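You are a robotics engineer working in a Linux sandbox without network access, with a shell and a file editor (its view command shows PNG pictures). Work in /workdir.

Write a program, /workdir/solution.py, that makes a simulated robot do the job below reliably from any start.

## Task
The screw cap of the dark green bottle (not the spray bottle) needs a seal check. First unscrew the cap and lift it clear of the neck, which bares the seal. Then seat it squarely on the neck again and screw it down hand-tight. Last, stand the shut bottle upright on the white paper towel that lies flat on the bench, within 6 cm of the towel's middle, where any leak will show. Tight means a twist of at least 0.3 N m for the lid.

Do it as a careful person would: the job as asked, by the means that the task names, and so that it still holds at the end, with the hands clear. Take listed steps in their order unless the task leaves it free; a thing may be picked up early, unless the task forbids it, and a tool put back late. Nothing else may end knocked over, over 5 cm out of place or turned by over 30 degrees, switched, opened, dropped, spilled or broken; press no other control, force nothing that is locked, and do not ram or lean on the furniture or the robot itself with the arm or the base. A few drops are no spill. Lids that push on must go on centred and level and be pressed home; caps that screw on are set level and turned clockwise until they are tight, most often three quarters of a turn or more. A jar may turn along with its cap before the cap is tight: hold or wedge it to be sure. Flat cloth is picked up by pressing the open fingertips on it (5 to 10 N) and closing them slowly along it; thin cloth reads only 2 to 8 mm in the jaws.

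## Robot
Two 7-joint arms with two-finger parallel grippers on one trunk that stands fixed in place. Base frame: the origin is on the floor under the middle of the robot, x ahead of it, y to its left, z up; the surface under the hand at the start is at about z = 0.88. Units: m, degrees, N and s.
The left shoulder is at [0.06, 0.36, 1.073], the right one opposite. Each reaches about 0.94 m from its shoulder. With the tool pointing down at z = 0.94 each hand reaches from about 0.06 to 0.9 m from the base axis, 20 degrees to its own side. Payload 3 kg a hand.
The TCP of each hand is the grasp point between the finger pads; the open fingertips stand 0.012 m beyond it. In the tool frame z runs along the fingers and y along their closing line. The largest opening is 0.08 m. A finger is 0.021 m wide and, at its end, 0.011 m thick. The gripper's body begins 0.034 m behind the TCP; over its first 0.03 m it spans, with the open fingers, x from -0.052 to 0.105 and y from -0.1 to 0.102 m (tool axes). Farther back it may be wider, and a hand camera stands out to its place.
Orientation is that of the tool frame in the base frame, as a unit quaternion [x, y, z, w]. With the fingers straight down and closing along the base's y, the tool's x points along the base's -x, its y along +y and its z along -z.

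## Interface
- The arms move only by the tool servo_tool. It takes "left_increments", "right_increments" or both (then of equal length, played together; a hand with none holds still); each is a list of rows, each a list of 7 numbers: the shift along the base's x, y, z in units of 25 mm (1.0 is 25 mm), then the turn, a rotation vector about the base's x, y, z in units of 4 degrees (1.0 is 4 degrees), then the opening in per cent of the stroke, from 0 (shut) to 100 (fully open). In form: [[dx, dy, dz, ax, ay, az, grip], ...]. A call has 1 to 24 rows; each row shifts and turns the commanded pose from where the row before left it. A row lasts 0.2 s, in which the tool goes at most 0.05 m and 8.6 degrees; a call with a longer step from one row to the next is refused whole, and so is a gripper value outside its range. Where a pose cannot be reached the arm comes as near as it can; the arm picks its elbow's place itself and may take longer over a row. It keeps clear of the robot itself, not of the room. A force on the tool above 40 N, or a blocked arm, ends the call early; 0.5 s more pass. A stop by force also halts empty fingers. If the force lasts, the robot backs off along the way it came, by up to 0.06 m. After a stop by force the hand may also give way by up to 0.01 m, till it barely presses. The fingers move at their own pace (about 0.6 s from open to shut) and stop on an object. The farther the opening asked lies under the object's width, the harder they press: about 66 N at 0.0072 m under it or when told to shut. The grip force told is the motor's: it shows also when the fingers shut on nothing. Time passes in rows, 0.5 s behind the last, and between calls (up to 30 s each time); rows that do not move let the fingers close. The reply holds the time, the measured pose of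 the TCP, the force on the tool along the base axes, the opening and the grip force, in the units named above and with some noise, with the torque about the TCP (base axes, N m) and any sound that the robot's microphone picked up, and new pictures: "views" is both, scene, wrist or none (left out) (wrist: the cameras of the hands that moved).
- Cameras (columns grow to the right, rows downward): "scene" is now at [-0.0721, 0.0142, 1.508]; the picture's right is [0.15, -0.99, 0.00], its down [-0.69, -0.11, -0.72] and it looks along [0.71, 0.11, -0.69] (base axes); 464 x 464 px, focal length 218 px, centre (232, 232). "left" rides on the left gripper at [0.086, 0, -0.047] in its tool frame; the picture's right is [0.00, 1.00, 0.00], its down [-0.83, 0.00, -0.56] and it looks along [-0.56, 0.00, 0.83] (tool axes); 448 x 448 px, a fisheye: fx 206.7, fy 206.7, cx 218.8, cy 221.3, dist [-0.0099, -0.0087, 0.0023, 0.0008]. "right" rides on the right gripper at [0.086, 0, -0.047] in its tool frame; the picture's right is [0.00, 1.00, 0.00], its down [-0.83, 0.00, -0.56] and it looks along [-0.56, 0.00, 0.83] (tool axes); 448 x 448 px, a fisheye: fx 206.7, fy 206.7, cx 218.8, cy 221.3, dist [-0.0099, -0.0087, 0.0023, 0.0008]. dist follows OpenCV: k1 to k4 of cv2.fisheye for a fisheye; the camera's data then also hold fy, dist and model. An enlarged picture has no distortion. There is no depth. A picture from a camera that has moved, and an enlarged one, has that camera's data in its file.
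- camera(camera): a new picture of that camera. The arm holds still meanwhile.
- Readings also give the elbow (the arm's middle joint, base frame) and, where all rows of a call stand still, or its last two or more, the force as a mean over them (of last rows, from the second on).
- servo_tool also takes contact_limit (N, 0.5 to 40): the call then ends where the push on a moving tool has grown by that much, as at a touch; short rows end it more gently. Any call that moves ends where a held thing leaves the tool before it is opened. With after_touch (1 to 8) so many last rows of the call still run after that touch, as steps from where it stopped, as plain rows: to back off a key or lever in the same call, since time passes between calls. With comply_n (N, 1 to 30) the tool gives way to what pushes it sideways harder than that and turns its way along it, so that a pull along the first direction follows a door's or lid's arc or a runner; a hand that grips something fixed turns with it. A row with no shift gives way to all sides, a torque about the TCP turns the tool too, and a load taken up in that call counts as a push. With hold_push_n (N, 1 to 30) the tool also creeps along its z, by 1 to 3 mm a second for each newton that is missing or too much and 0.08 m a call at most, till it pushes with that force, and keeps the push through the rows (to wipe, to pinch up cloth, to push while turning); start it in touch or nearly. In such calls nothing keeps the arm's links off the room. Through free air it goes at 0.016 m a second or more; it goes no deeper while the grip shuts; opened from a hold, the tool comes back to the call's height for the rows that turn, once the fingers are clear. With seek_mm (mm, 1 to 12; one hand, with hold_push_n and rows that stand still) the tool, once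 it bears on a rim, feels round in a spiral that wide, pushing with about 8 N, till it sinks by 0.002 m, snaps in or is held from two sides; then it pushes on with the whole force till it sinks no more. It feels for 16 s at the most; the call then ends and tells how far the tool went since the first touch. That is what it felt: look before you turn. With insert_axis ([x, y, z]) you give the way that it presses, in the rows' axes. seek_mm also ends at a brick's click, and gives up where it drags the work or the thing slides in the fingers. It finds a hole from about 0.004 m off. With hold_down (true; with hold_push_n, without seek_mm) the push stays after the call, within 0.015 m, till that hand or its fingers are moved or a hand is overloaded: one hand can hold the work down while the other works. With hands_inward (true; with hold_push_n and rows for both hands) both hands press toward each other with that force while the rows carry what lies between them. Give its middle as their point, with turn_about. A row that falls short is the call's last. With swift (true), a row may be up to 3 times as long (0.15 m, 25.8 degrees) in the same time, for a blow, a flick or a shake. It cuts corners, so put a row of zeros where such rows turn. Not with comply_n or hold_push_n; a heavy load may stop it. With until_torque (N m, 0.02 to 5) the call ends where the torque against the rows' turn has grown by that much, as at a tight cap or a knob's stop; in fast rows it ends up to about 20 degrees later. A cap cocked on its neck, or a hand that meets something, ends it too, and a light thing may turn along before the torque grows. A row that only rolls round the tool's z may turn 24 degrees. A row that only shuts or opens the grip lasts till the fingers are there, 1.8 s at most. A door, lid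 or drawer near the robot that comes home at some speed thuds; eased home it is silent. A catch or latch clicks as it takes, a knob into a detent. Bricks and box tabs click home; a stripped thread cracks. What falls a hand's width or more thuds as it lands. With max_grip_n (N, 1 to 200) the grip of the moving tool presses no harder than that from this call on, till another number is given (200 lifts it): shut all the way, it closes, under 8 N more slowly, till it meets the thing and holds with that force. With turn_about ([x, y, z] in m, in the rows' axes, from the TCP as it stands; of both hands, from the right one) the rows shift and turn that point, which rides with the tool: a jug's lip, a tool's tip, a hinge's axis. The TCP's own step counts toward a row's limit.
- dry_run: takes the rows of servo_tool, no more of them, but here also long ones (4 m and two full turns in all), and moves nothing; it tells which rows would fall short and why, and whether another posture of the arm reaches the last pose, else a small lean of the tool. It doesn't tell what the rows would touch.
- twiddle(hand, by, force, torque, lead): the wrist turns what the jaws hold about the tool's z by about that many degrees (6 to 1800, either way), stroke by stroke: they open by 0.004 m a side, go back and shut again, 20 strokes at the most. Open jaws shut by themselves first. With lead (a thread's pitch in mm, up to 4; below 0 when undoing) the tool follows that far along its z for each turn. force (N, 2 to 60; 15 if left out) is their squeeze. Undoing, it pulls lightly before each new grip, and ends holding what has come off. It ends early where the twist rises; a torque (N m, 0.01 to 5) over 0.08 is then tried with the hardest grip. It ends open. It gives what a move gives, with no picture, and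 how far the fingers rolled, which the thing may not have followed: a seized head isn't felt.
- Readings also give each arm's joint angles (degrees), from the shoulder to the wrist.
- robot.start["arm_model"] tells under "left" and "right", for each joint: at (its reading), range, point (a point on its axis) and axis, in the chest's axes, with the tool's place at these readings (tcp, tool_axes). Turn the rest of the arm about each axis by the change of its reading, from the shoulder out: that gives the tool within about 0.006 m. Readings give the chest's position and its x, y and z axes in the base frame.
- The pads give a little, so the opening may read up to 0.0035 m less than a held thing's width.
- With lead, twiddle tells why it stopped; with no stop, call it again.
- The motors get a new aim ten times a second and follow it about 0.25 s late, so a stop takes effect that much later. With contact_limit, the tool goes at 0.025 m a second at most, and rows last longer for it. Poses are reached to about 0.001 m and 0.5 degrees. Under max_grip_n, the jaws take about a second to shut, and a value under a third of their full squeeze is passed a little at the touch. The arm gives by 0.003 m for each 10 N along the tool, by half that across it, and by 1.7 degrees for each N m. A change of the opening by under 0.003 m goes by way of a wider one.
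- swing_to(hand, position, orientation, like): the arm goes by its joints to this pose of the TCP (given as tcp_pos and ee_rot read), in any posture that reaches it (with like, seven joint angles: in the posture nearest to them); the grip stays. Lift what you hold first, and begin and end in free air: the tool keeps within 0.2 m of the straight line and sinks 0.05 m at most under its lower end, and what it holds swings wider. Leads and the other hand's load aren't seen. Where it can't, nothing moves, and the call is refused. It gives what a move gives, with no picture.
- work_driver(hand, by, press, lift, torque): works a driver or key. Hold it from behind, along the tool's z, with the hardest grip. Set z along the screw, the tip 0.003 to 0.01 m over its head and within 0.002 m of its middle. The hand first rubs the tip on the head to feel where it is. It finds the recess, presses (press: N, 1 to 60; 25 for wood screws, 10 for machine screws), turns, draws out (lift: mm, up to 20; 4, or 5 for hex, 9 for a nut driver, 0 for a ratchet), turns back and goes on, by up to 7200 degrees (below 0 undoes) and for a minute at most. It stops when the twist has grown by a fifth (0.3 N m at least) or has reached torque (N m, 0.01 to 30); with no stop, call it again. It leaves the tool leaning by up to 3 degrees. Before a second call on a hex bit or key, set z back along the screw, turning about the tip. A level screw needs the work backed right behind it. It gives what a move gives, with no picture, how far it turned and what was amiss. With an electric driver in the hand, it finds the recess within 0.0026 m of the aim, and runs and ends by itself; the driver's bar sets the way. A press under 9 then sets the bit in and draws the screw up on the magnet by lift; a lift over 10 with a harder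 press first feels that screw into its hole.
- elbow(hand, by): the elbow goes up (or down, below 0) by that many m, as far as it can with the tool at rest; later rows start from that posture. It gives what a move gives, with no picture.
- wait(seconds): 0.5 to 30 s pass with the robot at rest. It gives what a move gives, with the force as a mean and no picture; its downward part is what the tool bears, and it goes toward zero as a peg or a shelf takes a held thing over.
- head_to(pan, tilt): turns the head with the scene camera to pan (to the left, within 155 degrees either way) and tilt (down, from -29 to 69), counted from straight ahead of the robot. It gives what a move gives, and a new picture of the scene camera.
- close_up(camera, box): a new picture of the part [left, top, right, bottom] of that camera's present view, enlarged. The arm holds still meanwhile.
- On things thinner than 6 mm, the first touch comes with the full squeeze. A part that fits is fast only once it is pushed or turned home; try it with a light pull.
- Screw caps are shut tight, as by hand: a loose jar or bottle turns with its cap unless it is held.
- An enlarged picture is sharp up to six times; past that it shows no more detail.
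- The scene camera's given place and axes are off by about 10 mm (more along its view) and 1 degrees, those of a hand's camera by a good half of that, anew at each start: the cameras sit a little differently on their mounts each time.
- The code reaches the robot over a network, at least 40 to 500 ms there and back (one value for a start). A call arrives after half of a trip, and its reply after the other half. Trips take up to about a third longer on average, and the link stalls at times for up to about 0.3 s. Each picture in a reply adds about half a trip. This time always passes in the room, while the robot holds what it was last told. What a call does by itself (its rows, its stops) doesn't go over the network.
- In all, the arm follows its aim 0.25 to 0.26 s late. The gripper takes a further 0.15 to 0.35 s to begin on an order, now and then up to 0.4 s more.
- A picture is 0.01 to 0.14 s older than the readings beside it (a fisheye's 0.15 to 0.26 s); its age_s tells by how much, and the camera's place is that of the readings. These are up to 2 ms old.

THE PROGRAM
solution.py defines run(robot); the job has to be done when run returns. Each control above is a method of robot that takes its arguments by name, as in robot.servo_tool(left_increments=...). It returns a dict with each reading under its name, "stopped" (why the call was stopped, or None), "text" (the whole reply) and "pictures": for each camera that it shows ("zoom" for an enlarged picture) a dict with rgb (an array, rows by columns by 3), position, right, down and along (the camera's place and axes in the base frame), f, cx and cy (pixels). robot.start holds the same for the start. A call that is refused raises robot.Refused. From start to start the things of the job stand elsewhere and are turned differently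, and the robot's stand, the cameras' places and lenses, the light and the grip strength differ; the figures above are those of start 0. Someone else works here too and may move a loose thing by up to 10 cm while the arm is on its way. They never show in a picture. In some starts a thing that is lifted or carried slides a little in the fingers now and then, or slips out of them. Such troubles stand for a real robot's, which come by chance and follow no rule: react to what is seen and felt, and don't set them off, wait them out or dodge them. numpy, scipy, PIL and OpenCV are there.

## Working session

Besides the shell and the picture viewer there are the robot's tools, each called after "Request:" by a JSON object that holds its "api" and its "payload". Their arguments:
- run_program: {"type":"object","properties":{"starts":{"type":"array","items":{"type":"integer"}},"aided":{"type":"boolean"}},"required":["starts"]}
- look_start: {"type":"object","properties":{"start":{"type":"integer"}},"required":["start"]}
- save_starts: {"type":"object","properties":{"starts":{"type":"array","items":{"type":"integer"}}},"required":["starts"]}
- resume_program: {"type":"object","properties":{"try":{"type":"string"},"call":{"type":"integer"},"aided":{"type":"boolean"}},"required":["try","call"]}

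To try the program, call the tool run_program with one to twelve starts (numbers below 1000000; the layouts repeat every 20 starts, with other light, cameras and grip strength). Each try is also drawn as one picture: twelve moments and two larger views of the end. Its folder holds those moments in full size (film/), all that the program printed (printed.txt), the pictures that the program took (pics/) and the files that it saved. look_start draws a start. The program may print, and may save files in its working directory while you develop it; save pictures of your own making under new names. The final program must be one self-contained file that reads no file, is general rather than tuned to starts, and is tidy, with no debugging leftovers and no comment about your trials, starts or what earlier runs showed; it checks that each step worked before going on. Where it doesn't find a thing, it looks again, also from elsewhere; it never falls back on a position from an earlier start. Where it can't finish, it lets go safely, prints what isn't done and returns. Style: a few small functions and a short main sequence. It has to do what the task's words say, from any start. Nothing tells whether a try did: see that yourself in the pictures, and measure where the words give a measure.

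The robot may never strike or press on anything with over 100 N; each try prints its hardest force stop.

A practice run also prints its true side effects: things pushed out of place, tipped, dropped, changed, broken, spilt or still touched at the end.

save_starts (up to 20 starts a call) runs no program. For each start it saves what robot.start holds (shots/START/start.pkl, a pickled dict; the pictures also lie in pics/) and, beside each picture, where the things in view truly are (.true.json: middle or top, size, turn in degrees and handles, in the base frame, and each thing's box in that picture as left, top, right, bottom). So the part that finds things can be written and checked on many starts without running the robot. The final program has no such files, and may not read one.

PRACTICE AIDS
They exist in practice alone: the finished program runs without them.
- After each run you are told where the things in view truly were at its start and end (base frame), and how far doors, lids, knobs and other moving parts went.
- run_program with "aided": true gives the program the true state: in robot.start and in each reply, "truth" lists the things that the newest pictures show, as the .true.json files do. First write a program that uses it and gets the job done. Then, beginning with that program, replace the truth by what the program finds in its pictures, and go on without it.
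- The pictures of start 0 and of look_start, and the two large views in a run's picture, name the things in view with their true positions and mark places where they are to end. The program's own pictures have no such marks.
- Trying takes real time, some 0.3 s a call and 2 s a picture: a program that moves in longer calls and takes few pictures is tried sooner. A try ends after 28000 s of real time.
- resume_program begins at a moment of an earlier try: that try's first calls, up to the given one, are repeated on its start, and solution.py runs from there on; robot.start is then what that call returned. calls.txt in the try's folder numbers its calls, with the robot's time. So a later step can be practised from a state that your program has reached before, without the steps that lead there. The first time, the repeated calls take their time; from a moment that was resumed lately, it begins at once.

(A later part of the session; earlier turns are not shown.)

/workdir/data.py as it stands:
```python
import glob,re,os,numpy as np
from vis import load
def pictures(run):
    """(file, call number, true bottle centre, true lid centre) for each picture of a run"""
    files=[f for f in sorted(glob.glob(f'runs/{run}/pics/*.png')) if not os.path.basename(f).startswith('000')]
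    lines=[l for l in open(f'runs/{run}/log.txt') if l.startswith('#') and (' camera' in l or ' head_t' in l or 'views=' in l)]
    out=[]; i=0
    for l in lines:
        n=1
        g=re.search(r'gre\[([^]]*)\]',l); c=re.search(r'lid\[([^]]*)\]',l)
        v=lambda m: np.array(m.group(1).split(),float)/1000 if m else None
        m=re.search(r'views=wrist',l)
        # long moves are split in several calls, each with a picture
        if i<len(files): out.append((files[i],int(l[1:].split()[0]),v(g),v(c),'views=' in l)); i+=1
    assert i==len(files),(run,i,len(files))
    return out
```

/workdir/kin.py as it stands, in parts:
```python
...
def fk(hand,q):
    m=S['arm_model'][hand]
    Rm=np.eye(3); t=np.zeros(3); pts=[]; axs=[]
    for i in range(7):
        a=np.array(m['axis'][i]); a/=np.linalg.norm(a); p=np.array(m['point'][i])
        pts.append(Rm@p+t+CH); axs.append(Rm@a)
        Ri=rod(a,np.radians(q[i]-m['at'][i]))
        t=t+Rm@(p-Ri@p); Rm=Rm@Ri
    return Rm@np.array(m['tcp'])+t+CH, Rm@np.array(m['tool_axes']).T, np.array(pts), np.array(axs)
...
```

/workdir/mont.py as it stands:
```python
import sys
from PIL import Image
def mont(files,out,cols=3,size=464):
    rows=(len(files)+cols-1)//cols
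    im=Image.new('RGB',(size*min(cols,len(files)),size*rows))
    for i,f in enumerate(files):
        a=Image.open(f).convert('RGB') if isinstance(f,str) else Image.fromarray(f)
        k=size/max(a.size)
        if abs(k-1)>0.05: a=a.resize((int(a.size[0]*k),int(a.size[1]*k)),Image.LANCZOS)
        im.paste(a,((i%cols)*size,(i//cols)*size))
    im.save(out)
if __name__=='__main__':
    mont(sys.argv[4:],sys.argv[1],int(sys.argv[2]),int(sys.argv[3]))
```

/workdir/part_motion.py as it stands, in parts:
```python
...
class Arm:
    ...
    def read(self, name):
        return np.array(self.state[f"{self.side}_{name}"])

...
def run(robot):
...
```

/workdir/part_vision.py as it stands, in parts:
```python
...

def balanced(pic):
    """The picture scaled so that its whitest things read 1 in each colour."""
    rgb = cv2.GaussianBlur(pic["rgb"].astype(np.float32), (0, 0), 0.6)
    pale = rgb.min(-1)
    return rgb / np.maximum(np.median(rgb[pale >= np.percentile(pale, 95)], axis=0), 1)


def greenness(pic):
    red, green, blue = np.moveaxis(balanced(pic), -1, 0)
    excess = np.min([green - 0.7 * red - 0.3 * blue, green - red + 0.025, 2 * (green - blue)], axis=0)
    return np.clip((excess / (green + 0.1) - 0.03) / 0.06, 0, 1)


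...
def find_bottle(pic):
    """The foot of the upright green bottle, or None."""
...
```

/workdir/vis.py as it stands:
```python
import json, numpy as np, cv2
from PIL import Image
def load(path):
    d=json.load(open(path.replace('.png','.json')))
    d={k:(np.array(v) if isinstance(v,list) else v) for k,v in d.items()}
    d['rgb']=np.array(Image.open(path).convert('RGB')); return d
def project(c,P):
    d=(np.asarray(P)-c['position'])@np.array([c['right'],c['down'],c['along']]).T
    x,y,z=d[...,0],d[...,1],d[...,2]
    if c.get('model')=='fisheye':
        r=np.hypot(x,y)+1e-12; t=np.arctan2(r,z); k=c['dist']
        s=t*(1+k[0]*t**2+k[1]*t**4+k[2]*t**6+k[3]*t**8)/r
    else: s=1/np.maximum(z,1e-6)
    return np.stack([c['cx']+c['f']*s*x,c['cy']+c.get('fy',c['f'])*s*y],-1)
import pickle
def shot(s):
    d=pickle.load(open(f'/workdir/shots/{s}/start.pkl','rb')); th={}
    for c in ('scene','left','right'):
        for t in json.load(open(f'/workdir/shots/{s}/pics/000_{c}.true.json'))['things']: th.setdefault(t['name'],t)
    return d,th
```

Request:
{"api": "run_program", "payload": {"starts": [25,26,27,28,29,30,31,32,33,34,37,39], "aided": true}}

```text
start 25: the program ran to its end; ended at 140 s after 69 calls; force stops 0; side effects: none; picture: runs/013_start25/film.png
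truly, at the start (base frame, m): green cleaner bottle middle [0.486, -0.074, 0.971], turned 78.0 degrees; paper towel middle [0.752, 0.039, 0.886]; lid middle [0.486, -0.074, 1.058], turned 77.0 degrees; hand brush middle [0.65, -0.3, 0.919], turned 88.0 degrees
truly, at the end (base frame, m): green cleaner bottle middle [0.752, 0.034, 0.972], turned 101.0 degrees; paper towel middle [0.752, 0.039, 0.885]; lid middle [0.752, 0.034, 1.059], turned 142.0 degrees; wax tin lid middle [0.79, 0.19, 0.905], turned 0.0 degrees; tin of cue wax middle [0.79, 0.19, 0.892], turned 0.0 degrees; hand brush middle [0.65, -0.3, 0.919], turned 88.0 degrees; felt buffing pad middle [0.68, 0.29, 0.902], turned 0.0 degrees; kitchen scale tare button middle [0.764, -0.205, 0.899], slid to -0.0 (shut 0.0, open 0.002); mixing cup middle [0.91, 0.06, 0.905], turned 0.0 degrees; hardener pump middle [1.028, 0.192, 1.043], slid to -0.0 (shut 0.0, open 0.018); kitchen scale middle [0.85, -0.15, 0.889], turned -90.0 degrees; mixing cup middle [0.98, 0.05, 0.905], turned 0.0 degrees; mixing cup middle [0.82, 0.37, 0.905], turned 0.0 degrees; resin pump middle [1.028, 0.318, 1.043], slid to -0.0 (shut 0.0, open 0.018); cork sanding block middle [0.69, 0.42, 0.893], turned 75.0 degrees; isopropyl alcohol bottle trigger middle [1.102, 0.03, 1.06], turned to -0.0 degrees (shut 0.0, open 20.0)
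truly, parts that move: clamp jaw turns from -25 (shut) to 20 (open) degrees: -0.3 at the start, -0.3 to -0.3 on the way, -0.3 at the end; clamp jaw turns from -23 (shut) to 20 (open) degrees: -0.9 at the start, -0.9 to -0.9 on the way, -0.9 at the end; kitchen scale tare button slides from 0 (shut) to 2 (open) mm: -0 at the start, -0 to -0 on the way, -0 at the end; hardener pump slides from 0 (shut) to 18 (open) mm: -0 at the start, -0 to -0 on the way, -0 at the end; isopropyl alcohol bottle trigger turns from 0 (shut) to 20 (open) degrees: -0 at the start, -0 to -0 on the way, -0 at the end; resin pump slides from 0 (shut) to 18 (open) mm: -0 at the start, -0 to -0 on the way, -0 at the end

start 26: the program ran to its end; ended at 150 s after 69 calls; force stops 0; side effects: none; picture: runs/013_start26/film.png
truly, at the start (base frame, m): green cleaner bottle middle [0.481, 0.02, 0.971], turned -35.0 degrees; paper towel middle [0.752, 0.089, 0.886]; hand brush middle [0.65, -0.25, 0.919], turned 88.0 degrees; lid middle [0.481, 0.02, 1.058], turned -35.0 degrees; kitchen scale tare button middle [0.764, -0.155, 0.899], slid to -0.0 (shut 0.0, open 0.002); pliers middle [0.787, -0.342, 0.888], turned 70.0 degrees; felt buffing pad middle [0.68, 0.34, 0.902], turned 0.0 degrees; kitchen scale middle [0.85, -0.1, 0.889], turned -90.0 degrees; wax tin lid middle [0.79, 0.24, 0.905], turned 0.0 degrees; tin of cue wax middle [0.79, 0.24, 0.892], turned 0.0 degrees; tape measure middle [0.91, -0.36, 0.913], turned 30.0 degrees
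truly, at the end (base frame, m): green cleaner bottle middle [0.751, 0.081, 0.972], turned -12.0 degrees; paper towel middle [0.752, 0.089, 0.885]; lid middle [0.751, 0.081, 1.059], turned 29.0 degrees; wax tin lid middle [0.79, 0.24, 0.905], turned 0.0 degrees; tin of cue wax middle [0.79, 0.24, 0.892], turned 0.0 degrees; hand brush middle [0.65, -0.25, 0.919], turned 88.0 degrees; felt buffing pad middle [0.68, 0.34, 0.902], turned 0.0 degrees; kitchen scale tare button middle [0.764, -0.155, 0.899], slid to -0.0 (shut 0.0, open 0.002); mixing cup middle [0.91, 0.11, 0.905], turned 0.0 degrees; hardener pump middle [1.028, 0.242, 1.043], slid to -0.0 (shut 0.0, open 0.018); kitchen scale middle [0.85, -0.1, 0.889], turned -90.0 degrees; mixing cup middle [0.98, 0.1, 0.905], turned 0.0 degrees; mixing cup middle [0.82, 0.42, 0.905], turned 0.0 degrees; resin pump middle [1.028, 0.368, 1.043], slid to -0.0 (shut 0.0, open 0.018); cork sanding block middle [0.69, 0.47, 0.893], turned 75.0 degrees; isopropyl alcohol bottle trigger middle [1.102, 0.08, 1.06], turned to -0.0 degrees (shut 0.0, open 20.0)
truly, parts that move: kitchen scale tare button slides from 0 (shut) to 2 (open) mm: -0 at the start, -0 to -0 on the way, -0 at the end; hardener pump slides from 0 (shut) to 18 (open) mm: -0 at the start, -0 to -0 on the way, -0 at the end; isopropyl alcohol bottle trigger turns from 0 (shut) to 20 (open) degrees: -0 at the start, -0 to -0 on the way, -0 at the end; resin pump slides from 0 (shut) to 18 (open) mm: -0 at the start, -0 to -0 on the way, -0 at the end

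start 27: the program ran to its end; ended at 159 s after 70 calls; force stops 0; side effects: none; picture: runs/013_start27/film.png
truly, at the start (base frame, m): green cleaner bottle middle [0.548, -0.171, 0.971], turned 154.0 degrees; paper towel middle [0.752, 0.039, 0.886]; lid middle [0.548, -0.171, 1.058], turned 153.0 degrees; hand brush middle [0.65, -0.3, 0.919], turned 88.0 degrees; felt buffing pad middle [0.68, 0.29, 0.902], turned 0.0 degrees; wax tin lid middle [0.79, 0.19, 0.905], turned 0.0 degrees; tin of cue wax middle [0.79, 0.19, 0.892], turned 0.0 degrees; kitchen scale tare button middle [0.764, -0.205, 0.899], slid to -0.0 (shut 0.0, open 0.002); pliers middle [0.787, -0.392, 0.888], turned 70.0 degrees; cork sanding block middle [0.69, 0.42, 0.893], turned 75.0 degrees; mixing cup middle [0.82, 0.37, 0.905], turned 0.0 degrees
truly, at the end (base frame, m): green cleaner bottle middle [0.755, 0.035, 0.972], turned 176.0 degrees; paper towel middle [0.752, 0.037, 0.885]; lid middle [0.755, 0.035, 1.059], turned -146.0 degrees; wax tin lid middle [0.79, 0.19, 0.905], turned 0.0 degrees; tin of cue wax middle [0.79, 0.19, 0.892], turned 0.0 degrees; hand brush middle [0.65, -0.3, 0.919], turned 88.0 degrees; felt buffing pad middle [0.68, 0.29, 0.902], turned 0.0 degrees; kitchen scale tare button middle [0.764, -0.205, 0.899], slid to -0.0 (shut 0.0, open 0.002); mixing cup middle [0.91, 0.06, 0.905], turned 0.0 degrees; hardener pump middle [1.028, 0.192, 1.043], slid to -0.0 (shut 0.0, open 0.018); kitchen scale middle [0.85, -0.15, 0.889], turned -90.0 degrees; mixing cup middle [0.98, 0.05, 0.905], turned 0.0 degrees; mixing cup middle [0.82, 0.37, 0.905], turned 0.0 degrees; resin pump middle [1.028, 0.318, 1.043], slid to -0.0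 (shut 0.0, open 0.018); cork sanding block middle [0.69, 0.42, 0.893], turned 75.0 degrees; isopropyl alcohol bottle trigger middle [1.102, 0.03, 1.06], turned to -0.0 degrees (shut 0.0, open 20.0)
truly, parts that move: kitchen scale tare button slides from 0 (shut) to 2 (open) mm: -0 at the start, -0 to -0 on the way, -0 at the end; clamp jaw turns from -25 (shut) to 20 (open) degrees: -0.3 at the start, -0.3 to -0.3 on the way, -0.3 at the end; clamp jaw turns from -23 (shut) to 20 (open) degrees: -0.9 at the start, -0.9 to -0.9 on the way, -0.9 at the end; hardener pump slides from 0 (shut) to 18 (open) mm: -0 at the start, -0 to -0 on the way, -0 at the end; isopropyl alcohol bottle trigger turns from 0 (shut) to 20 (open) degrees: -0 at the start, -0 to -0 on the way, -0 at the end; resin pump slides from 0 (shut) to 18 (open) mm: -0 at the start, -0 to -0 on the way, -0 at the end

start 28: the program ran to its end; ended at 155 s after 69 calls; force stops 0; side effects: none; picture: runs/013_start28/film.png
truly, at the start (base frame, m): green cleaner bottle middle [0.419, 0.019, 0.971], turned -55.0 degrees; paper towel middle [0.752, 0.039, 0.886]; lid middle [0.419, 0.019, 1.058], turned -55.0 degrees; hand brush middle [0.65, -0.3, 0.919], turned 88.0 degrees; kitchen scale middle [0.85, -0.15, 0.889], turned -90.0 degrees; felt buffing pad middle [0.68, 0.29, 0.902], turned 0.0 degrees
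truly, at the end (base frame, m): green cleaner bottle middle [0.749, 0.039, 0.972], turned -32.0 degrees; paper towel middle [0.752, 0.038, 0.885]; lid middle [0.749, 0.039, 1.059], turned 9.0 degrees; wax tin lid middle [0.79, 0.19, 0.905], turned 0.0 degrees; tin of cue wax middle [0.79, 0.19, 0.892], turned 0.0 degrees; hand brush middle [0.65, -0.3, 0.919], turned 88.0 degrees; felt buffing pad middle [0.68, 0.29, 0.902], turned 0.0 degrees; kitchen scale tare button middle [0.764, -0.205, 0.899], slid to -0.0 (shut 0.0, open 0.002); mixing cup middle [0.91, 0.06, 0.905], turned 0.0 degrees; hardener pump middle [1.028, 0.192, 1.043], slid to -0.0 (shut 0.0, open 0.018); kitchen scale middle [0.85, -0.15, 0.889], turned -90.0 degrees; mixing cup middle [0.82, 0.37, 0.905], turned 0.0 degrees; mixing cup middle [0.98, 0.05, 0.905], turned 0.0 degrees; resin pump middle [1.028, 0.318, 1.043], slid to -0.0 (shut 0.0, open 0.018); cork sanding block middle [0.69, 0.42, 0.893], turned 75.0 degrees; epoxy hardener bottle middle [1.05, 0.192, 0.946], turned 90.0 degrees
truly, parts that move: clamp jaw turns from -25 (shut) to 20 (open) degrees: -0.3 at the start, -0.3 to -0.3 on the way, -0.3 at the end; clamp jaw turns from -23 (shut) to 20 (open) degrees: -0.9 at the start, -0.9 to -0.9 on the way, -0.9 at the end; kitchen scale tare button slides from 0 (shut) to 2 (open) mm: -0 at the start, -0 to -0 on the way, -0 at the end; hardener pump slides from 0 (shut) to 18 (open) mm: -0 at the start, -0 to -0 on the way, -0 at the end; isopropyl alcohol bottle trigger turns from 0 (shut) to 20 (open) degrees: -0 at the start, -0 to -0 on the way, -0 at the end; resin pump slides from 0 (shut) to 18 (open) mm: -0 at the start, -0 to -0 on the way, -0 at the end

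start 29: the program ran to its end; ended at 195 s after 91 calls; force stops 0; side effects: none; picture: runs/013_start29/film.png
truly, at the start (base frame, m): green cleaner bottle middle [0.568, -0.128, 0.971], turned 47.0 degrees; paper towel middle [0.752, 0.039, 0.886]; lid middle [0.568, -0.128, 1.058], turned 47.0 degrees; hand brush middle [0.65, -0.3, 0.919], turned 88.0 degrees; kitchen scale tare button middle [0.764, -0.205, 0.899], slid to -0.0 (shut 0.0, open 0.002); pliers middle [0.787, -0.392, 0.888], turned 70.0 degrees; felt buffing pad middle [0.68, 0.29, 0.902], turned 0.0 degrees; kitchen scale middle [0.85, -0.15, 0.889], turned -90.0 degrees; wax tin lid middle [0.79, 0.19, 0.905], turned 0.0 degrees; tape measure middle [0.91, -0.41, 0.913], turned 30.0 degrees; tin of cue wax middle [0.79, 0.19, 0.892], turned 0.0 degrees; cork sanding block middle [0.69, 0.42, 0.893], turned 75.0 degrees
truly, at the end (base frame, m): green cleaner bottle middle [0.757, 0.041, 0.972], turned 69.0 degrees; paper towel middle [0.752, 0.039, 0.885]; lid middle [0.757, 0.041, 1.059], turned 110.0 degrees; wax tin lid middle [0.79, 0.19, 0.905], turned 0.0 degrees; tin of cue wax middle [0.79, 0.19, 0.892], turned 0.0 degrees; hand brush middle [0.65, -0.3, 0.919], turned 88.0 degrees; felt buffing pad middle [0.68, 0.29, 0.902], turned 0.0 degrees; mixing cup middle [0.91, 0.06, 0.905], turned 0.0 degrees; kitchen scale tare button middle [0.764, -0.205, 0.899], slid to -0.0 (shut 0.0, open 0.002); hardener pump middle [1.028, 0.192, 1.043], slid to -0.0 (shut 0.0, open 0.018); kitchen scale middle [0.85, -0.15, 0.889], turned -90.0 degrees; mixing cup middle [0.82, 0.37, 0.905], turned 0.0 degrees; mixing cup middle [0.98, 0.05, 0.905], turned 0.0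 degrees; resin pump middle [1.028, 0.318, 1.043], slid to -0.0 (shut 0.0, open 0.018); cork sanding block middle [0.69, 0.42, 0.893], turned 75.0 degrees; epoxy hardener bottle middle [1.05, 0.192, 0.946], turned 90.0 degrees
truly, parts that move: kitchen scale tare button slides from 0 (shut) to 2 (open) mm: -0 at the start, -0 to -0 on the way, -0 at the end; clamp jaw turns from -25 (shut) to 20 (open) degrees: -0.3 at the start, -0.3 to -0.3 on the way, -0.3 at the end; clamp jaw turns from -23 (shut) to 20 (open) degrees: -0.9 at the start, -0.9 to -0.9 on the way, -0.9 at the end; hardener pump slides from 0 (shut) to 18 (open) mm: -0 at the start, -0 to -0 on the way, -0 at the end; isopropyl alcohol bottle trigger turns from 0 (shut) to 20 (open) degrees: -0 at the start, -0 to -0 on the way, -0 at the end; resin pump slides from 0 (shut) to 18 (open) mm: -0 at the start, -0 to -0 on the way, -0 at the end

start 30: the program ran to its end; ended at 174 s after 73 calls; force stops 0; side effects: none; picture: runs/013_start30/film.png
truly, at the start (base frame, m): green cleaner bottle middle [0.475, -0.16, 0.971], turned -176.0 degrees; paper towel middle [0.752, 0.089, 0.886]; lid middle [0.475, -0.16, 1.058], turned -176.0 degrees; hand brush middle [0.65, -0.25, 0.919], turned 88.0 degrees
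truly, at the end (base frame, m): green cleaner bottle middle [0.753, 0.09, 0.972], turned -154.0 degrees; paper towel middle [0.752, 0.088, 0.885]; lid middle [0.753, 0.09, 1.059], turned -116.0 degrees; wax tin lid middle [0.79, 0.24, 0.905], turned 0.0 degrees; tin of cue wax middle [0.79, 0.24, 0.892], turned 0.0 degrees; hand brush middle [0.65, -0.25, 0.919], turned 88.0 degrees; felt buffing pad middle [0.68, 0.34, 0.902], turned 0.0 degrees; kitchen scale tare button middle [0.764, -0.155, 0.899], slid to -0.0 (shut 0.0, open 0.002); mixing cup middle [0.91, 0.11, 0.905], turned 0.0 degrees; hardener pump middle [1.028, 0.242, 1.043], slid to -0.0 (shut 0.0, open 0.018); kitchen scale middle [0.85, -0.1, 0.889], turned -90.0 degrees; mixing cup middle [0.82, 0.42, 0.905], turned 0.0 degrees; mixing cup middle [0.98, 0.1, 0.905], turned 0.0 degrees; cork sanding block middle [0.69, 0.47, 0.893], turned 75.0 degrees; epoxy hardener bottle middle [1.05, 0.242, 0.946], turned 90.0 degrees; isopropyl alcohol bottle trigger middle [1.102, 0.08, 1.06], turned to -0.0 degrees (shut 0.0, open 20.0)
truly, parts that move: kitchen scale tare button slides from 0 (shut) to 2 (open) mm: -0 at the start, -0 to -0 on the way, -0 at the end; hardener pump slides from 0 (shut) to 18 (open) mm: -0 at the start, -0 to -0 on the way, -0 at the end; isopropyl alcohol bottle trigger turns from 0 (shut) to 20 (open) degrees: -0 at the start, -0 to -0 on the way, -0 at the end; resin pump slides from 0 (shut) to 18 (open) mm: -0 at the start, -0 to -0 on the way, -0 at the end

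start 31: the program ran to its end; ended at 196 s after 92 calls; force stops 0; side effects: none; picture: runs/013_start31/film.png
truly, at the start (base frame, m): green cleaner bottle middle [0.582, -0.021, 0.971], turned -14.0 degrees; paper towel middle [0.802, -0.011, 0.886]; lid middle [0.582, -0.021, 1.058], turned -14.0 degrees; hand brush middle [0.7, -0.35, 0.919], turned 88.0 degrees; felt buffing pad middle [0.73, 0.24, 0.902], turned 0.0 degrees
truly, at the end (base frame, m): green cleaner bottle middle [0.806, -0.008, 0.972], turned -1.0 degrees; paper towel middle [0.802, -0.011, 0.885]; lid middle [0.806, -0.008, 1.059], turned 37.0 degrees; wax tin lid middle [0.84, 0.14, 0.905], turned 0.0 degrees; tin of cue wax middle [0.84, 0.14, 0.892], turned 0.0 degrees; hand brush middle [0.7, -0.35, 0.919], turned 88.0 degrees; felt buffing pad middle [0.73, 0.24, 0.902], turned 0.0 degrees; mixing cup middle [0.96, 0.01, 0.905], turned 0.0 degrees; kitchen scale tare button middle [0.814, -0.255, 0.899], slid to -0.0 (shut 0.0, open 0.002); hardener pump middle [1.078, 0.142, 1.043], slid to -0.0 (shut 0.0, open 0.018); kitchen scale middle [0.9, -0.2, 0.889], turned -90.0 degrees; mixing cup middle [0.87, 0.32, 0.905], turned 0.0 degrees; mixing cup middle [1.03, 0.0, 0.905], turned 0.0 degrees; resin pump middle [1.078, 0.268, 1.043], slid to -0.0 (shut 0.0, open 0.018); cork sanding block middle [0.74, 0.37, 0.893], turned 75.0 degrees; isopropyl alcohol bottle trigger middle [1.152, -0.02, 1.06], turned to -0.0 degrees (shut 0.0, open 20.0)
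truly, parts that move: clamp jaw turns from -25 (shut) to 20 (open) degrees: -0.3 at the start, -0.3 to -0.3 on the way, -0.3 at the end; three-wing lock knob turns from 0 (shut) to 120 (open) degrees: 0 at the start, 0 to 0 on the way, 0 at the end; clamp jaw turns from -23 (shut) to 20 (open) degrees: -0.9 at the start, -0.9 to -0.9 on the way, -0.9 at the end; cross slide slides from 0 (shut) to 8 (open) mm: -0 at the start, -0 to -0 on the way, -0 at the end; carriage thumbscrew turns from 0 (shut) to 120 (open) degrees: 0 at the start, 0 to 0 on the way, 0 at the end; kitchen scale tare button slides from 0 (shut) to 2 (open) mm: -0 at the start, -0 to -0 on the way, -0 at the end; hardener pump slides from 0 (shut) to 18 (open) mm: -0 at the start, -0 to -0 on the way, -0 at the end; isopropyl alcohol bottle trigger turns from 0 (shut) to 20 (open) degrees: -0 at the start, -0 to -0 on the way, -0 at the end

start 32: the program ran to its end; ended at 189 s after 91 calls; force stops 0; side effects: none; picture: runs/013_start32/film.png
truly, at the start (base frame, m): green cleaner bottle middle [0.564, -0.139, 0.971], turned -29.0 degrees; paper towel middle [0.752, -0.011, 0.886]; lid middle [0.564, -0.139, 1.058], turned -29.0 degrees; hand brush middle [0.65, -0.35, 0.919], turned 88.0 degrees; felt buffing pad middle [0.68, 0.24, 0.902], turned 0.0 degrees; wax tin lid middle [0.79, 0.14, 0.905], turned 0.0 degrees; tin of cue wax middle [0.79, 0.14, 0.892], turned 0.0 degrees; cork sanding block middle [0.69, 0.37, 0.893], turned 75.0 degrees; mixing cup middle [0.82, 0.32, 0.905], turned 0.0 degrees
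truly, at the end (base frame, m): green cleaner bottle middle [0.752, -0.013, 0.972], turned -10.0 degrees; paper towel middle [0.752, -0.012, 0.885]; lid middle [0.752, -0.013, 1.059], turned 32.0 degrees; wax tin lid middle [0.79, 0.14, 0.905], turned 0.0 degrees; tin of cue wax middle [0.79, 0.14, 0.892], turned 0.0 degrees; hand brush middle [0.65, -0.35, 0.919], turned 88.0 degrees; felt buffing pad middle [0.68, 0.24, 0.902], turned 0.0 degrees; kitchen scale tare button middle [0.764, -0.255, 0.899], slid to -0.0 (shut 0.0, open 0.002); mixing cup middle [0.91, 0.01, 0.905], turned 0.0 degrees; hardener pump middle [1.028, 0.142, 1.043], slid to -0.0 (shut 0.0, open 0.018); kitchen scale middle [0.85, -0.2, 0.889], turned -90.0 degrees; mixing cup middle [0.82, 0.32, 0.905], turned 0.0 degrees; mixing cup middle [0.98, 0.0, 0.905], turned 0.0 degrees; resin pump middle [1.028, 0.268, 1.043], slid to -0.0 (shut 0.0, open 0.018); cork sanding block middle [0.69, 0.37, 0.893], turned 75.0 degrees; epoxy hardener bottle middle [1.05, 0.142, 0.946], turned 90.0 degrees
truly, parts that move: clamp jaw turns from -23 (shut) to 20 (open) degrees: -0.9 at the start, -0.9 to -0.9 on the way, -0.9 at the end; clamp jaw turns from -25 (shut) to 20 (open) degrees: -0.3 at the start, -0.3 to -0.3 on the way, -0.3 at the end; clamp jaw turns from -23 (shut) to 20 (open) degrees: -0.9 at the start, -0.9 to -0.9 on the way, -0.9 at the end; cross slide slides from 0 (shut) to 8 (open) mm: -0 at the start, -0 to -0 on the way, -0 at the end; kitchen scale tare button slides from 0 (shut) to 2 (open) mm: -0 at the start, -0 to -0 on the way, -0 at the end; carriage thumbscrew turns from 0 (shut) to 120 (open) degrees: 0 at the start, 0 to 0 on the way, 0 at the end; hardener pump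 slides from 0 (shut) to 18 (open) mm: -0 at the start, -0 to -0 on the way, -0 at the end; isopropyl alcohol bottle trigger turns from 0 (shut) to 20 (open) degrees: -0 at the start, -0 to -0 on the way, -0 at the end

start 33: the program ran to its end; ended at 212 s after 95 calls; force stops 0; side effects: none; picture: runs/013_start33/film.png
truly, at the start (base frame, m): green cleaner bottle middle [0.614, -0.279, 0.971], turned 1.0 degrees; paper towel middle [0.802, -0.011, 0.886]; lid middle [0.614, -0.279, 1.058], turned 0.0 degrees; felt buffing pad middle [0.73, 0.24, 0.902], turned 0.0 degrees; wax tin lid middle [0.84, 0.14, 0.905], turned 0.0 degrees; tin of cue wax middle [0.84, 0.14, 0.892], turned 0.0 degrees; cork sanding block middle [0.74, 0.37, 0.893], turned 75.0 degrees; hand brush middle [0.7, -0.35, 0.919], turned 88.0 degrees
truly, at the end (base frame, m): green cleaner bottle middle [0.795, -0.016, 0.972], turned 21.0 degrees; paper towel middle [0.802, -0.01, 0.885]; lid middle [0.795, -0.016, 1.059], turned 60.0 degrees; wax tin lid middle [0.84, 0.14, 0.905], turned 0.0 degrees; tin of cue wax middle [0.84, 0.14, 0.892], turned 0.0 degrees; hand brush middle [0.7, -0.35, 0.919], turned 88.0 degrees; felt buffing pad middle [0.73, 0.24, 0.902], turned 0.0 degrees; kitchen scale tare button middle [0.814, -0.255, 0.899], slid to -0.0 (shut 0.0, open 0.002); mixing cup middle [0.96, 0.01, 0.905], turned 0.0 degrees; hardener pump middle [1.078, 0.142, 1.043], slid to -0.0 (shut 0.0, open 0.018); kitchen scale middle [0.9, -0.2, 0.889], turned -90.0 degrees; mixing cup middle [0.87, 0.32, 0.905], turned 0.0 degrees; mixing cup middle [1.03, 0.0, 0.905], turned 0.0 degrees; cork sanding block middle [0.74, 0.37, 0.893], turned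 75.0 degrees; resin pump middle [1.078, 0.268, 1.043], slid to -0.0 (shut 0.0, open 0.018); isopropyl alcohol bottle trigger middle [1.152, -0.02, 1.06], turned to -0.0 degrees (shut 0.0, open 20.0)
truly, parts that move: clamp jaw turns from -25 (shut) to 20 (open) degrees: -0.3 at the start, -0.3 to -0.3 on the way, -0.3 at the end; three-wing lock knob turns from 0 (shut) to 120 (open) degrees: 0 at the start, 0 to 0 on the way, 0 at the end; clamp jaw turns from -23 (shut) to 20 (open) degrees: -0.9 at the start, -0.9 to -0.9 on the way, -0.9 at the end; kitchen scale tare button slides from 0 (shut) to 2 (open) mm: -0 at the start, -0 to -0 on the way, -0 at the end; hardener pump slides from 0 (shut) to 18 (open) mm: -0 at the start, -0 to -0 on the way, -0 at the end; isopropyl alcohol bottle trigger turns from 0 (shut) to 20 (open) degrees: -0 at the start, -0 to -0 on the way, -0 at the end; resin pump slides from 0 (shut) to 18 (open) mm: -0 at the start, -0 to -0 on the way, -0 at the end

start 34: the program ran to its end; ended at 198 s after 90 calls; force stops 0; side effects: none; picture: runs/013_start34/film.png
truly, at the start (base frame, m): green cleaner bottle middle [0.599, -0.073, 0.971], turned 89.0 degrees; paper towel middle [0.802, 0.039, 0.886]; lid middle [0.599, -0.073, 1.058], turned 89.0 degrees; felt buffing pad middle [0.73, 0.29, 0.902], turned 0.0 degrees; hand brush middle [0.7, -0.3, 0.919], turned 88.0 degrees; cork sanding block middle [0.74, 0.42, 0.893], turned 75.0 degrees; wax tin lid middle [0.84, 0.19, 0.905], turned 0.0 degrees; tin of cue wax middle [0.84, 0.19, 0.892], turned 0.0 degrees; mixing cup middle [0.87, 0.37, 0.905], turned 0.0 degrees; steel joint pin middle [0.82, 0.501, 0.926], turned 0.0 degrees
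truly, at the end (base frame, m): green cleaner bottle middle [0.802, 0.03, 0.972], turned 106.0 degrees; paper towel middle [0.802, 0.039, 0.885]; lid middle [0.802, 0.03, 1.059], turned 148.0 degrees; wax tin lid middle [0.84, 0.19, 0.905], turned 0.0 degrees; tin of cue wax middle [0.84, 0.19, 0.892], turned 0.0 degrees; hand brush middle [0.7, -0.3, 0.919], turned 88.0 degrees; felt buffing pad middle [0.73, 0.29, 0.902], turned 0.0 degrees; mixing cup middle [0.96, 0.06, 0.905], turned 0.0 degrees; kitchen scale tare button middle [0.814, -0.205, 0.899], slid to -0.0 (shut 0.0, open 0.002); hardener pump middle [1.078, 0.192, 1.043], slid to -0.0 (shut 0.0, open 0.018); kitchen scale middle [0.9, -0.15, 0.889], turned -90.0 degrees; mixing cup middle [1.03, 0.05, 0.905], turned 0.0 degrees; mixing cup middle [0.87, 0.37, 0.905], turned 0.0 degrees; resin pump middle [1.078, 0.318, 1.043], slid to -0.0 (shut 0.0, open 0.018); cork sanding block middle [0.74, 0.42, 0.893], turned 75.0 degrees; isopropyl alcohol bottle trigger middle [1.152, 0.03, 1.06], turned to -0.0 degrees (shut 0.0, open 20.0)
truly, parts that move: clamp jaw turns from -25 (shut) to 20 (open) degrees: -0.3 at the start, -0.3 to -0.3 on the way, -0.3 at the end; kitchen scale tare button slides from 0 (shut) to 2 (open) mm: -0 at the start, -0 to -0 on the way, -0 at the end; hardener pump slides from 0 (shut) to 18 (open) mm: -0 at the start, -0 to -0 on the way, -0 at the end; isopropyl alcohol bottle trigger turns from 0 (shut) to 20 (open) degrees: -0 at the start, -0 to -0 on the way, -0 at the end; resin pump slides from 0 (shut) to 18 (open) mm: -0 at the start, -0 to -0 on the way, -0 at the end

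start 37: the program ran to its end; ended at 157 s after 70 calls; force stops 0; side effects: none; picture: runs/013_start37/film.png
truly, at the start (base frame, m): green cleaner bottle middle [0.425, 0.028, 0.971], turned -97.0 degrees; paper towel middle [0.752, 0.039, 0.886]; lid middle [0.425, 0.028, 1.058], turned -97.0 degrees; hand brush middle [0.65, -0.3, 0.919], turned 88.0 degrees; felt buffing pad middle [0.68, 0.29, 0.902], turned 0.0 degrees; cork sanding block middle [0.69, 0.42, 0.893], turned 75.0 degrees; wax tin lid middle [0.79, 0.19, 0.905], turned 0.0 degrees; tin of cue wax middle [0.79, 0.19, 0.892], turned 0.0 degrees; mixing cup middle [0.82, 0.37, 0.905], turned 0.0 degrees; kitchen scale middle [0.85, -0.15, 0.889], turned -90.0 degrees; steel joint pin middle [0.77, 0.501, 0.926], turned 0.0 degrees
truly, at the end (base frame, m): green cleaner bottle middle [0.753, 0.044, 0.972], turned -73.0 degrees; paper towel middle [0.752, 0.039, 0.885]; lid middle [0.753, 0.044, 1.059], turned -31.0 degrees; wax tin lid middle [0.79, 0.19, 0.905], turned 0.0 degrees; tin of cue wax middle [0.79, 0.19, 0.892], turned 0.0 degrees; hand brush middle [0.65, -0.3, 0.919], turned 88.0 degrees; felt buffing pad middle [0.68, 0.29, 0.902], turned 0.0 degrees; kitchen scale tare button middle [0.764, -0.205, 0.899], slid to -0.0 (shut 0.0, open 0.002); mixing cup middle [0.91, 0.06, 0.905], turned 0.0 degrees; hardener pump middle [1.028, 0.192, 1.043], slid to -0.0 (shut 0.0, open 0.018); kitchen scale middle [0.85, -0.15, 0.889], turned -90.0 degrees; mixing cup middle [0.82, 0.37, 0.905], turned 0.0 degrees; mixing cup middle [0.98, 0.05, 0.905], turned 0.0 degrees; resin pump middle [1.028, 0.318, 1.043], slid to -0.0 (shut 0.0, open 0.018); cork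 sanding block middle [0.69, 0.42, 0.893], turned 75.0 degrees; epoxy hardener bottle middle [1.05, 0.192, 0.946], turned 90.0 degrees
truly, parts that move: clamp jaw turns from -25 (shut) to 20 (open) degrees: -0.3 at the start, -0.3 to -0.3 on the way, -0.3 at the end; clamp jaw turns from -23 (shut) to 20 (open) degrees: -0.9 at the start, -0.9 to -0.9 on the way, -0.9 at the end; kitchen scale tare button slides from 0 (shut) to 2 (open) mm: -0 at the start, -0 to -0 on the way, -0 at the end; hardener pump slides from 0 (shut) to 18 (open) mm: -0 at the start, -0 to -0 on the way, -0 at the end; isopropyl alcohol bottle trigger turns from 0 (shut) to 20 (open) degrees: -0 at the start, -0 to -0 on the way, -0 at the end; resin pump slides from 0 (shut) to 18 (open) mm: -0 at the start, -0 to -0 on the way, -0 at the end

start 39: the program ran to its end; ended at 137 s after 52 calls; force stops 0; side effects: none; picture: runs/013_start39/film.png
truly, at the start (base frame, m): green cleaner bottle middle [0.485, -0.016, 0.971], turned -81.0 degrees; paper towel middle [0.802, -0.011, 0.886]; lid middle [0.485, -0.016, 1.058], turned -81.0 degrees; hand brush middle [0.7, -0.35, 0.919], turned 88.0 degrees; felt buffing pad middle [0.73, 0.24, 0.902], turned 0.0 degrees; cork sanding block middle [0.74, 0.37, 0.893], turned 75.0 degrees; wax tin lid middle [0.84, 0.14, 0.905], turned 0.0 degrees
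truly, at the end (base frame, m): green cleaner bottle middle [0.485, -0.016, 0.971], turned -81.0 degrees; paper towel middle [0.802, -0.011, 0.886]; lid middle [0.485, -0.016, 1.058], turned -81.0 degrees; clamp jaw middle [0.572, 0.724, 1.02], turned to -0.3 degrees (shut -25.0, open 20.0); hand brush middle [0.7, -0.35, 0.919], turned 88.0 degrees
truly, parts that move: clamp jaw turns from -25 (shut) to 20 (open) degrees: -0.3 at the start, -0.3 to -0.3 on the way, -0.3 at the end; clamp jaw turns from -23 (shut) to 20 (open) degrees: -0.9 at the start, -0.9 to -0.9 on the way, -0.9 at the end; three-wing lock knob turns from 0 (shut) to 120 (open) degrees: 0 at the start, 0 to 0 on the way, 0 at the end; carriage thumbscrew turns from 0 (shut) to 120 (open) degrees: 0 at the start, 0 to 0 on the way, 0 at the end; cross slide slides from 0 (shut) to 8 (open) mm: -0 at the start, -0 to -0 on the way, -0 at the end; clamp jaw turns from -25 (shut) to 20 (open) degrees: -0.3 at the start, -0.3 to -0.3 on the way, -0.3 at the end
Not done: no hold on the bottle
```

```bash
cd /workdir && python slips.py 013; ./lg 013_start39 4 20 120; ./lg 013_start25 66 70 120
```

```text
013_start25 turned 265.6  
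013_start26 turned 267.2  
013_start27 turned 269.8  
013_start28 turned 266.6  
013_start29 turned 265.4  
013_start30 turned 262.5  
013_start31 turned 268.4  
013_start32 turned 264.6 #79 SLID L gre [  0.  -1. -24.] o61.1 
013_start33 turned 271.3  
013_start34 turned 265.1  
013_start37 turned 265.2  
013_start39 turned  Not done: no hold on the bottle
#4 7s head_t pan=0 tilt=40 gre[485 -16 971] y-81.0 t0 lid[485 -16 1058] y-81.0 t0
   find_bottle [ 0.5074 -0.0134  0.8791]
#5 11s R p[508.4 -15.4 1271.1] F[-0.6 -0.5 -0.4] T[0.01 -0.01 0.01] o80.1/0 w38 
#6 13s R p[506.8 -10.1 1142.1] F[1.0 0.6 -0.4] T[0.02 0.02 0.01] o80.1/0 w38 
#7 cam right gre[485 -16 971] y-81.0 t0 lid[485 -16 1058] y-81.0 t0
   find_bottle [ 0.488  -0.0176  0.8637]
#8 16s R p[488.6 -19.0 1138.6] F[0.1 0.3 0.4] T[0.02 0.00 0.03] o80.1/0 w38 
#9 cam right gre[485 -16 971] y-81.0 t0 lid[485 -16 1058] y-81.0 t0
   find_bottle [ 0.4884 -0.0178  0.8627]
#10 22s R p[488.5 -18.5 1138.6] F[0.1 1.1 0.1] T[0.01 -0.02 0.01] o80.1/0 w-135 
#11 cam right gre[485 -16 971] y-81.0 t0 lid[485 -16 1058] y-81.0 t0
   find_bottle None
   sight_bottle None
#12 45s R p[419.6 -270.9 1209.6] F[0.8 0.1 -0.1] T[-0.01 0.00 0.02] o80.1/0 w-159 
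#13 46s head_t pan=0 tilt=40 gre[485 -16 971] y-81.0 t0 lid[485 -16 1058] y-81.0 t0
   find_bottle [ 0.5084 -0.0135  0.8788]
#14 50s R p[508.9 -12.8 1208.8] F[0.3 -1.1 -0.3] T[-0.03 0.01 0.00] o80.1/0 w-135 
#15 52s R p[507.2 -13.4 1140.1] F[0.5 -0.1 -0.2] T[0.05 0.00 0.01] o80.1/0 w-135 
#16 cam right gre[485 -16 971] y-81.0 t0 lid[485 -16 1058] y-81.0 t0
   find_bottle [ 0.4826 -0.0122  0.8662]
#17 56s R p[480.6 -10.7 1139.7] F[-0.8 0.5 -0.1] T[0.03 0.00 0.01] o80.1/0 w-134 
#18 cam right gre[485 -16 971] y-81.0 t0 lid[485 -16 1058] y-81.0 t0
   find_bottle None
   sight_bottle None
#19 62s R p[421.5 -270.5 1211.1] F[0.1 -0.2 0.4] T[-0.01 -0.03 -0.04] o80.1/0 w-159 
#20 64s head_t pan=0 tilt=40 gre[485 -16 971] y-81.0 t0 lid[485 -16 1058] y-81.0 t0
   find_bottle [ 0.5084 -0.0134  0.879 ]
#66 138s L p[700.9 106.6 1159.3] F[0.8 0.9 -0.9] T[-0.04 -0.01 -0.06] o80.0/0 w44 
#67 cam left gre[752 34 972] y101.0 t0 lid[752 34 1059] y142.0 t0
   find_bottle [0.7491 0.0357 0.8805]
#68 140s R p[669.6 -135.1 1209.8] F[-0.2 0.1 0.2] T[0.00 0.00 0.02] o80.0/0 w-9 
#69 cam right gre[752 34 972] y101.0 t0 lid[752 34 1059] y142.0 t0
   find_towel [0.75  0.035 0.88 ]
```

```bash
cd /workdir && cat > t6.py <<'E'
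from data import *; import part_vision as V, cv2, sys
from mont import mont
ims=[]
for n in (9,11,18):
    f=[p for p in pictures('013_start39') if p[1]==n][0][0]; p=load(f); print(V.find_bottle(p),[(f.round(3),round(o,2)) for f,o in V.FITS])
    rgb=cv2.GaussianBlur(p['rgb'].astype(np.float32),(0,0),.6); pale=rgb.min(-1); print(np.median(rgb[pale>=np.percentile(pale,95)],axis=0))
    ims+=[p['rgb'], np.repeat((V.greenness(p)*255).astype(np.uint8)[...,None],3,-1)]
mont(ims[:4],'m.png',4,330)
E
python t6.py
```

```text
[ 0.48842385 -0.0178159   0.86269467] [(array([ 0.488, -0.018,  0.863]), np.float64(0.93))]
[190.65262 184.88452 179.79129]
None [(array([ 0.47 , -0.32 ,  0.884]), np.float64(0.26)), (array([ 0.463, -0.167,  0.879]), np.float64(0.11)), (array([ 0.22 , -0.352,  0.875]), np.float64(0.22)), (array([0.177, 0.108, 0.878]), np.float64(0.16))]
[181.40839 162.62196 158.02728]
None [(array([ 0.461, -0.32 ,  0.88 ]), np.float64(0.29))]
[174.86873 156.90186 152.13521]
```

View /workdir/m.png

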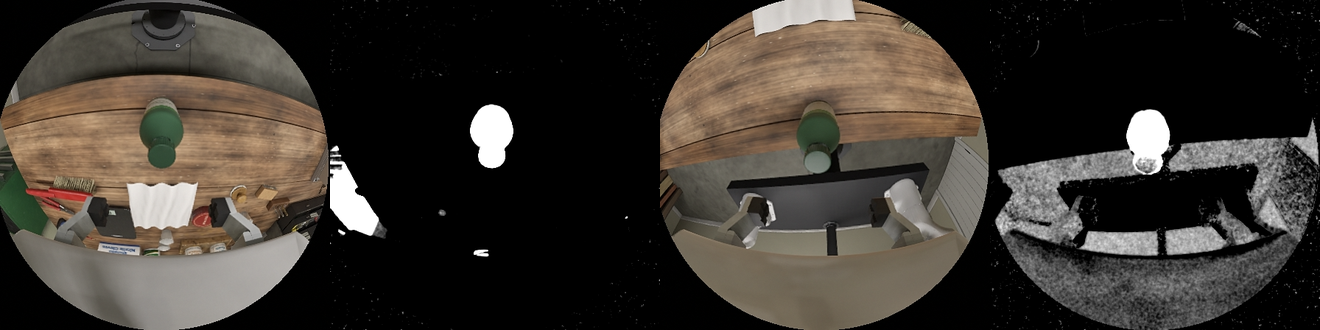

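```bash
cd /workdir && cat > t7.py <<'E'
from data import *; import part_vision as V, cv2, sys
from vis import shot
for s in (39,25,26,27,28,33,34):
    d,th=shot(s); t=np.array(th['paper towel']['centre'])
    g=np.stack(np.mgrid[-.06:.061:.01,-.06:.061:.01],-1).reshape(-1,2); P=np.c_[g+t[:2],np.full(len(g),.885)]
    line=f'{s}'
    for p in [d['pictures']['right']]+[load(q[0]) for q in pictures(f'013_start{s}') if 'right' in q[0]][:6]:
        c,r=V.project(p,P); ok=(np.hypot(c-p['cx'],r-p['cy'])<218)&(r>0)&(r<447)&(c>0)&(c<447)
        rgb=cv2.GaussianBlur(p['rgb'].astype(np.float32),(0,0),.6); pale=rgb.min(-1)
        w=np.median(rgb[pale>=np.percentile(pale,95)],axis=0); w1=np.median(rgb[pale>=np.percentile(pale,99)],axis=0)
        m=np.median(p['rgb'][r[ok].astype(int),c[ok].astype(int)],axis=0) if ok.sum()>10 else np.ones(3)
        line+=' | %3.0f %.2f %.2f (%.2f %.2f)'%(m[1],m[0]/m[1],m[2]/m[1],w[0]/w[1],w1[0]/w1[1])
    print(line)
E
python t7.py
```

```text
39 | 224 1.02 0.98 (1.01 1.02) | 200 1.02 0.97 (1.02 1.02) | 216 1.02 0.98 (1.03 1.02) |   1 1.00 1.00 (1.12 1.02) | 199 1.02 0.98 (1.02 1.02) |   1 1.00 1.00 (1.11 1.02) | 196 1.02 0.98 (1.02 1.02)
25 | 190 1.03 0.95 (1.04 1.03) | 202 1.03 0.95 (1.03 1.03) | 202 1.03 0.95 (1.03 1.03) | 202 1.03 0.95 (1.03 1.03) | 200 1.03 0.95 (1.03 1.03) | 203 1.03 0.95 (1.03 1.03) | 215 1.03 0.95 (1.03 1.02)
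26 | 228 1.01 0.97 (1.01 1.01) | 227 1.00 0.98 (1.01 1.01) | 226 1.01 0.98 (1.01 1.01) | 221 1.01 0.98 (1.01 1.01) | 242 1.01 0.98 (1.01 1.01) | 220 1.01 0.98 (1.01 1.01) | 232 1.00 0.98 (1.01 1.00)
27 | 172 0.96 0.97 (0.96 0.96) | 201 0.96 0.98 (0.96 0.95) | 180 0.96 0.98 (0.96 0.96) | 180 0.96 0.98 (0.96 0.96) | 206 0.96 0.98 (0.96 0.96) | 178 0.96 0.98 (0.96 0.96) | 186 0.96 0.97 (0.95 0.95)
28 | 210 1.05 0.95 (1.05 1.04) | 223 1.04 0.95 (1.05 1.04) | 207 1.04 0.95 (1.06 1.04) |   1 1.00 1.00 (1.06 1.04) | 225 1.04 0.95 (1.05 1.04) | 220 1.05 0.95 (1.05 1.04) | 230 1.04 0.95 (1.05 1.04)
33 | 210 1.02 0.97 (1.01 1.02) | 182 1.02 0.97 (1.02 1.02) | 207 1.02 0.97 (1.02 1.02) | 199 1.02 0.96 (1.02 1.02) | 212 1.02 0.97 (1.02 1.02) |   1 1.00 1.00 (1.00 1.02) | 217 1.02 0.97 (1.02 1.02)
34 | 185 1.04 0.95 (1.05 1.04) | 199 1.04 0.94 (1.04 1.04) | 190 1.04 0.94 (1.04 1.04) | 184 1.04 0.93 (1.04 1.04) | 193 1.04 0.94 (1.04 1.04) | 196 1.04 0.94 (1.04 1.04) | 193 1.04 0.94 (1.04 1.04)
```

```bash
cd /workdir && python - <<'E'
s=open('part_vision.py').read()
a=s.index('def balanced'); b=s.index('def greenness')
s=s[:a]+'''def tint(pic):
    """The camera's colour cast, as the whitest things in the picture show it."""
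    pixels = cv2.blur(pic["rgb"], (3, 3)).reshape(-1, 3)
    pale = pixels.min(1)
    return np.maximum(np.median(pixels[pale >= np.percentile(pale, 98)], axis=0), 1)


def balanced(pic):
    """The picture without its colour cast, scaled so that its brightest things read 1."""
    rgb = cv2.GaussianBlur(np.float32(pic["rgb"] / pic["tint"]), (0, 0), 0.6)
    return rgb / max(np.percentile(rgb.min(-1), 97.5), 0.01)


'''+s[b:]
open('part_vision.py','w').write(s)
from vis import shot
d,_=shot(0)
for h in ('left','right'):
    m=d['arm_model'][h]; print(h,[j['range'] for j in (m['joints'] if 'joints' in m else m)][-3:])
E
cat > t3.py <<'E'
from data import *; import part_vision as V, cv2, sys
from multiprocessing import Pool
def job(run):
    T={c:V.tint(load(f'runs/{run}/pics/000_{c}.png')) for c in ('left','right','scene')}
    res={'top':[],'left':[],'scene':[]}; bad=[]
    for f,n,g,c,v in pictures(run):
        if v or g is None or abs(g[2]-0.971)>0.003: continue
        p=load(f); cam=f.split('_')[-1][:-4]; p['tint']=T[cam]
        k='top' if cam=='right' else cam
        if cam=='right' and abs(p['position'][2]-1.187)>0.006: continue
        ft=V.find_bottle(p); o=max([o for _,o in V.FITS],default=0); res[k].append(o)
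        if ft is None or np.linalg.norm((ft-g)[:2])>(0.07 if cam=='scene' else 0.02): bad.append(f[-13:])
    return '%s %s %s'%(run[4:],' '.join('%s %.2f'%(k,min(v,default=9)) for k,v in res.items()),bad)
runs=sorted(r[5:] for p in sys.argv[1:] for r in glob.glob(f'runs/{p}'))
with Pool(2) as P:
    out=list(P.imap(job,runs))
for i in range(0,len(out),2): print(' || '.join(out[i:i+2]))
E
OMP_NUM_THREADS=1 timeout 570 python t3.py '011*' '012*' '013*'
```

```text
start10 top 0.91 left 0.92 scene 0.88 [] || start11 top 0.89 left 0.90 scene 0.82 []
start12 top 0.90 left 0.91 scene 0.79 [] || start13 top 0.87 left 9.00 scene 0.85 []
start14 top 0.90 left 9.00 scene 0.76 [] || start5 top 0.89 left 0.90 scene 0.83 []
start6 top 0.87 left 0.90 scene 0.86 [] || start7 top 0.92 left 0.89 scene 0.82 []
start8 top 0.85 left 0.89 scene 0.83 [] || start9 top 0.89 left 0.90 scene 0.74 []
start13 top 0.90 left 0.90 scene 0.81 [] || start14 top 0.87 left 0.90 scene 0.76 []
start15 top 0.89 left 0.90 scene 0.78 [] || start16 top 0.91 left 0.90 scene 0.84 []
start17 top 0.86 left 0.90 scene 0.83 [] || start18 top 0.91 left 0.89 scene 0.86 []
start19 top 0.89 left 0.89 scene 0.80 [] || start20 top 0.90 left 0.89 scene 0.85 []
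start21 top 0.91 left 0.90 scene 0.77 [] || start22 top 0.87 left 0.90 scene 0.85 []
start23 top 0.91 left 0.90 scene 0.77 [] || start24 top 0.91 left 0.90 scene 0.87 []
start25 top 0.88 left 0.88 scene 0.81 [] || start26 top 0.91 left 0.88 scene 0.85 []
start27 top 0.88 left 0.90 scene 0.81 [] || start28 top 0.79 left 0.90 scene 0.82 []
start29 top 0.90 left 0.89 scene 0.76 [] || start30 top 0.89 left 0.89 scene 0.83 []
start31 top 0.92 left 0.90 scene 0.85 [] || start32 top 0.88 left 0.89 scene 0.83 []
start33 top 0.90 left 0.85 scene 0.75 [] || start34 top 0.89 left 0.87 scene 0.78 []
start37 top 0.91 left 0.90 scene 0.86 [] || start39 top 0.86 left 0.83 scene 0.85 ['/060_left.png']Traceback (most recent call last):
  File "<stdin>", line 21, in <module>
TypeError: string indices must be integers, not 'str'
```

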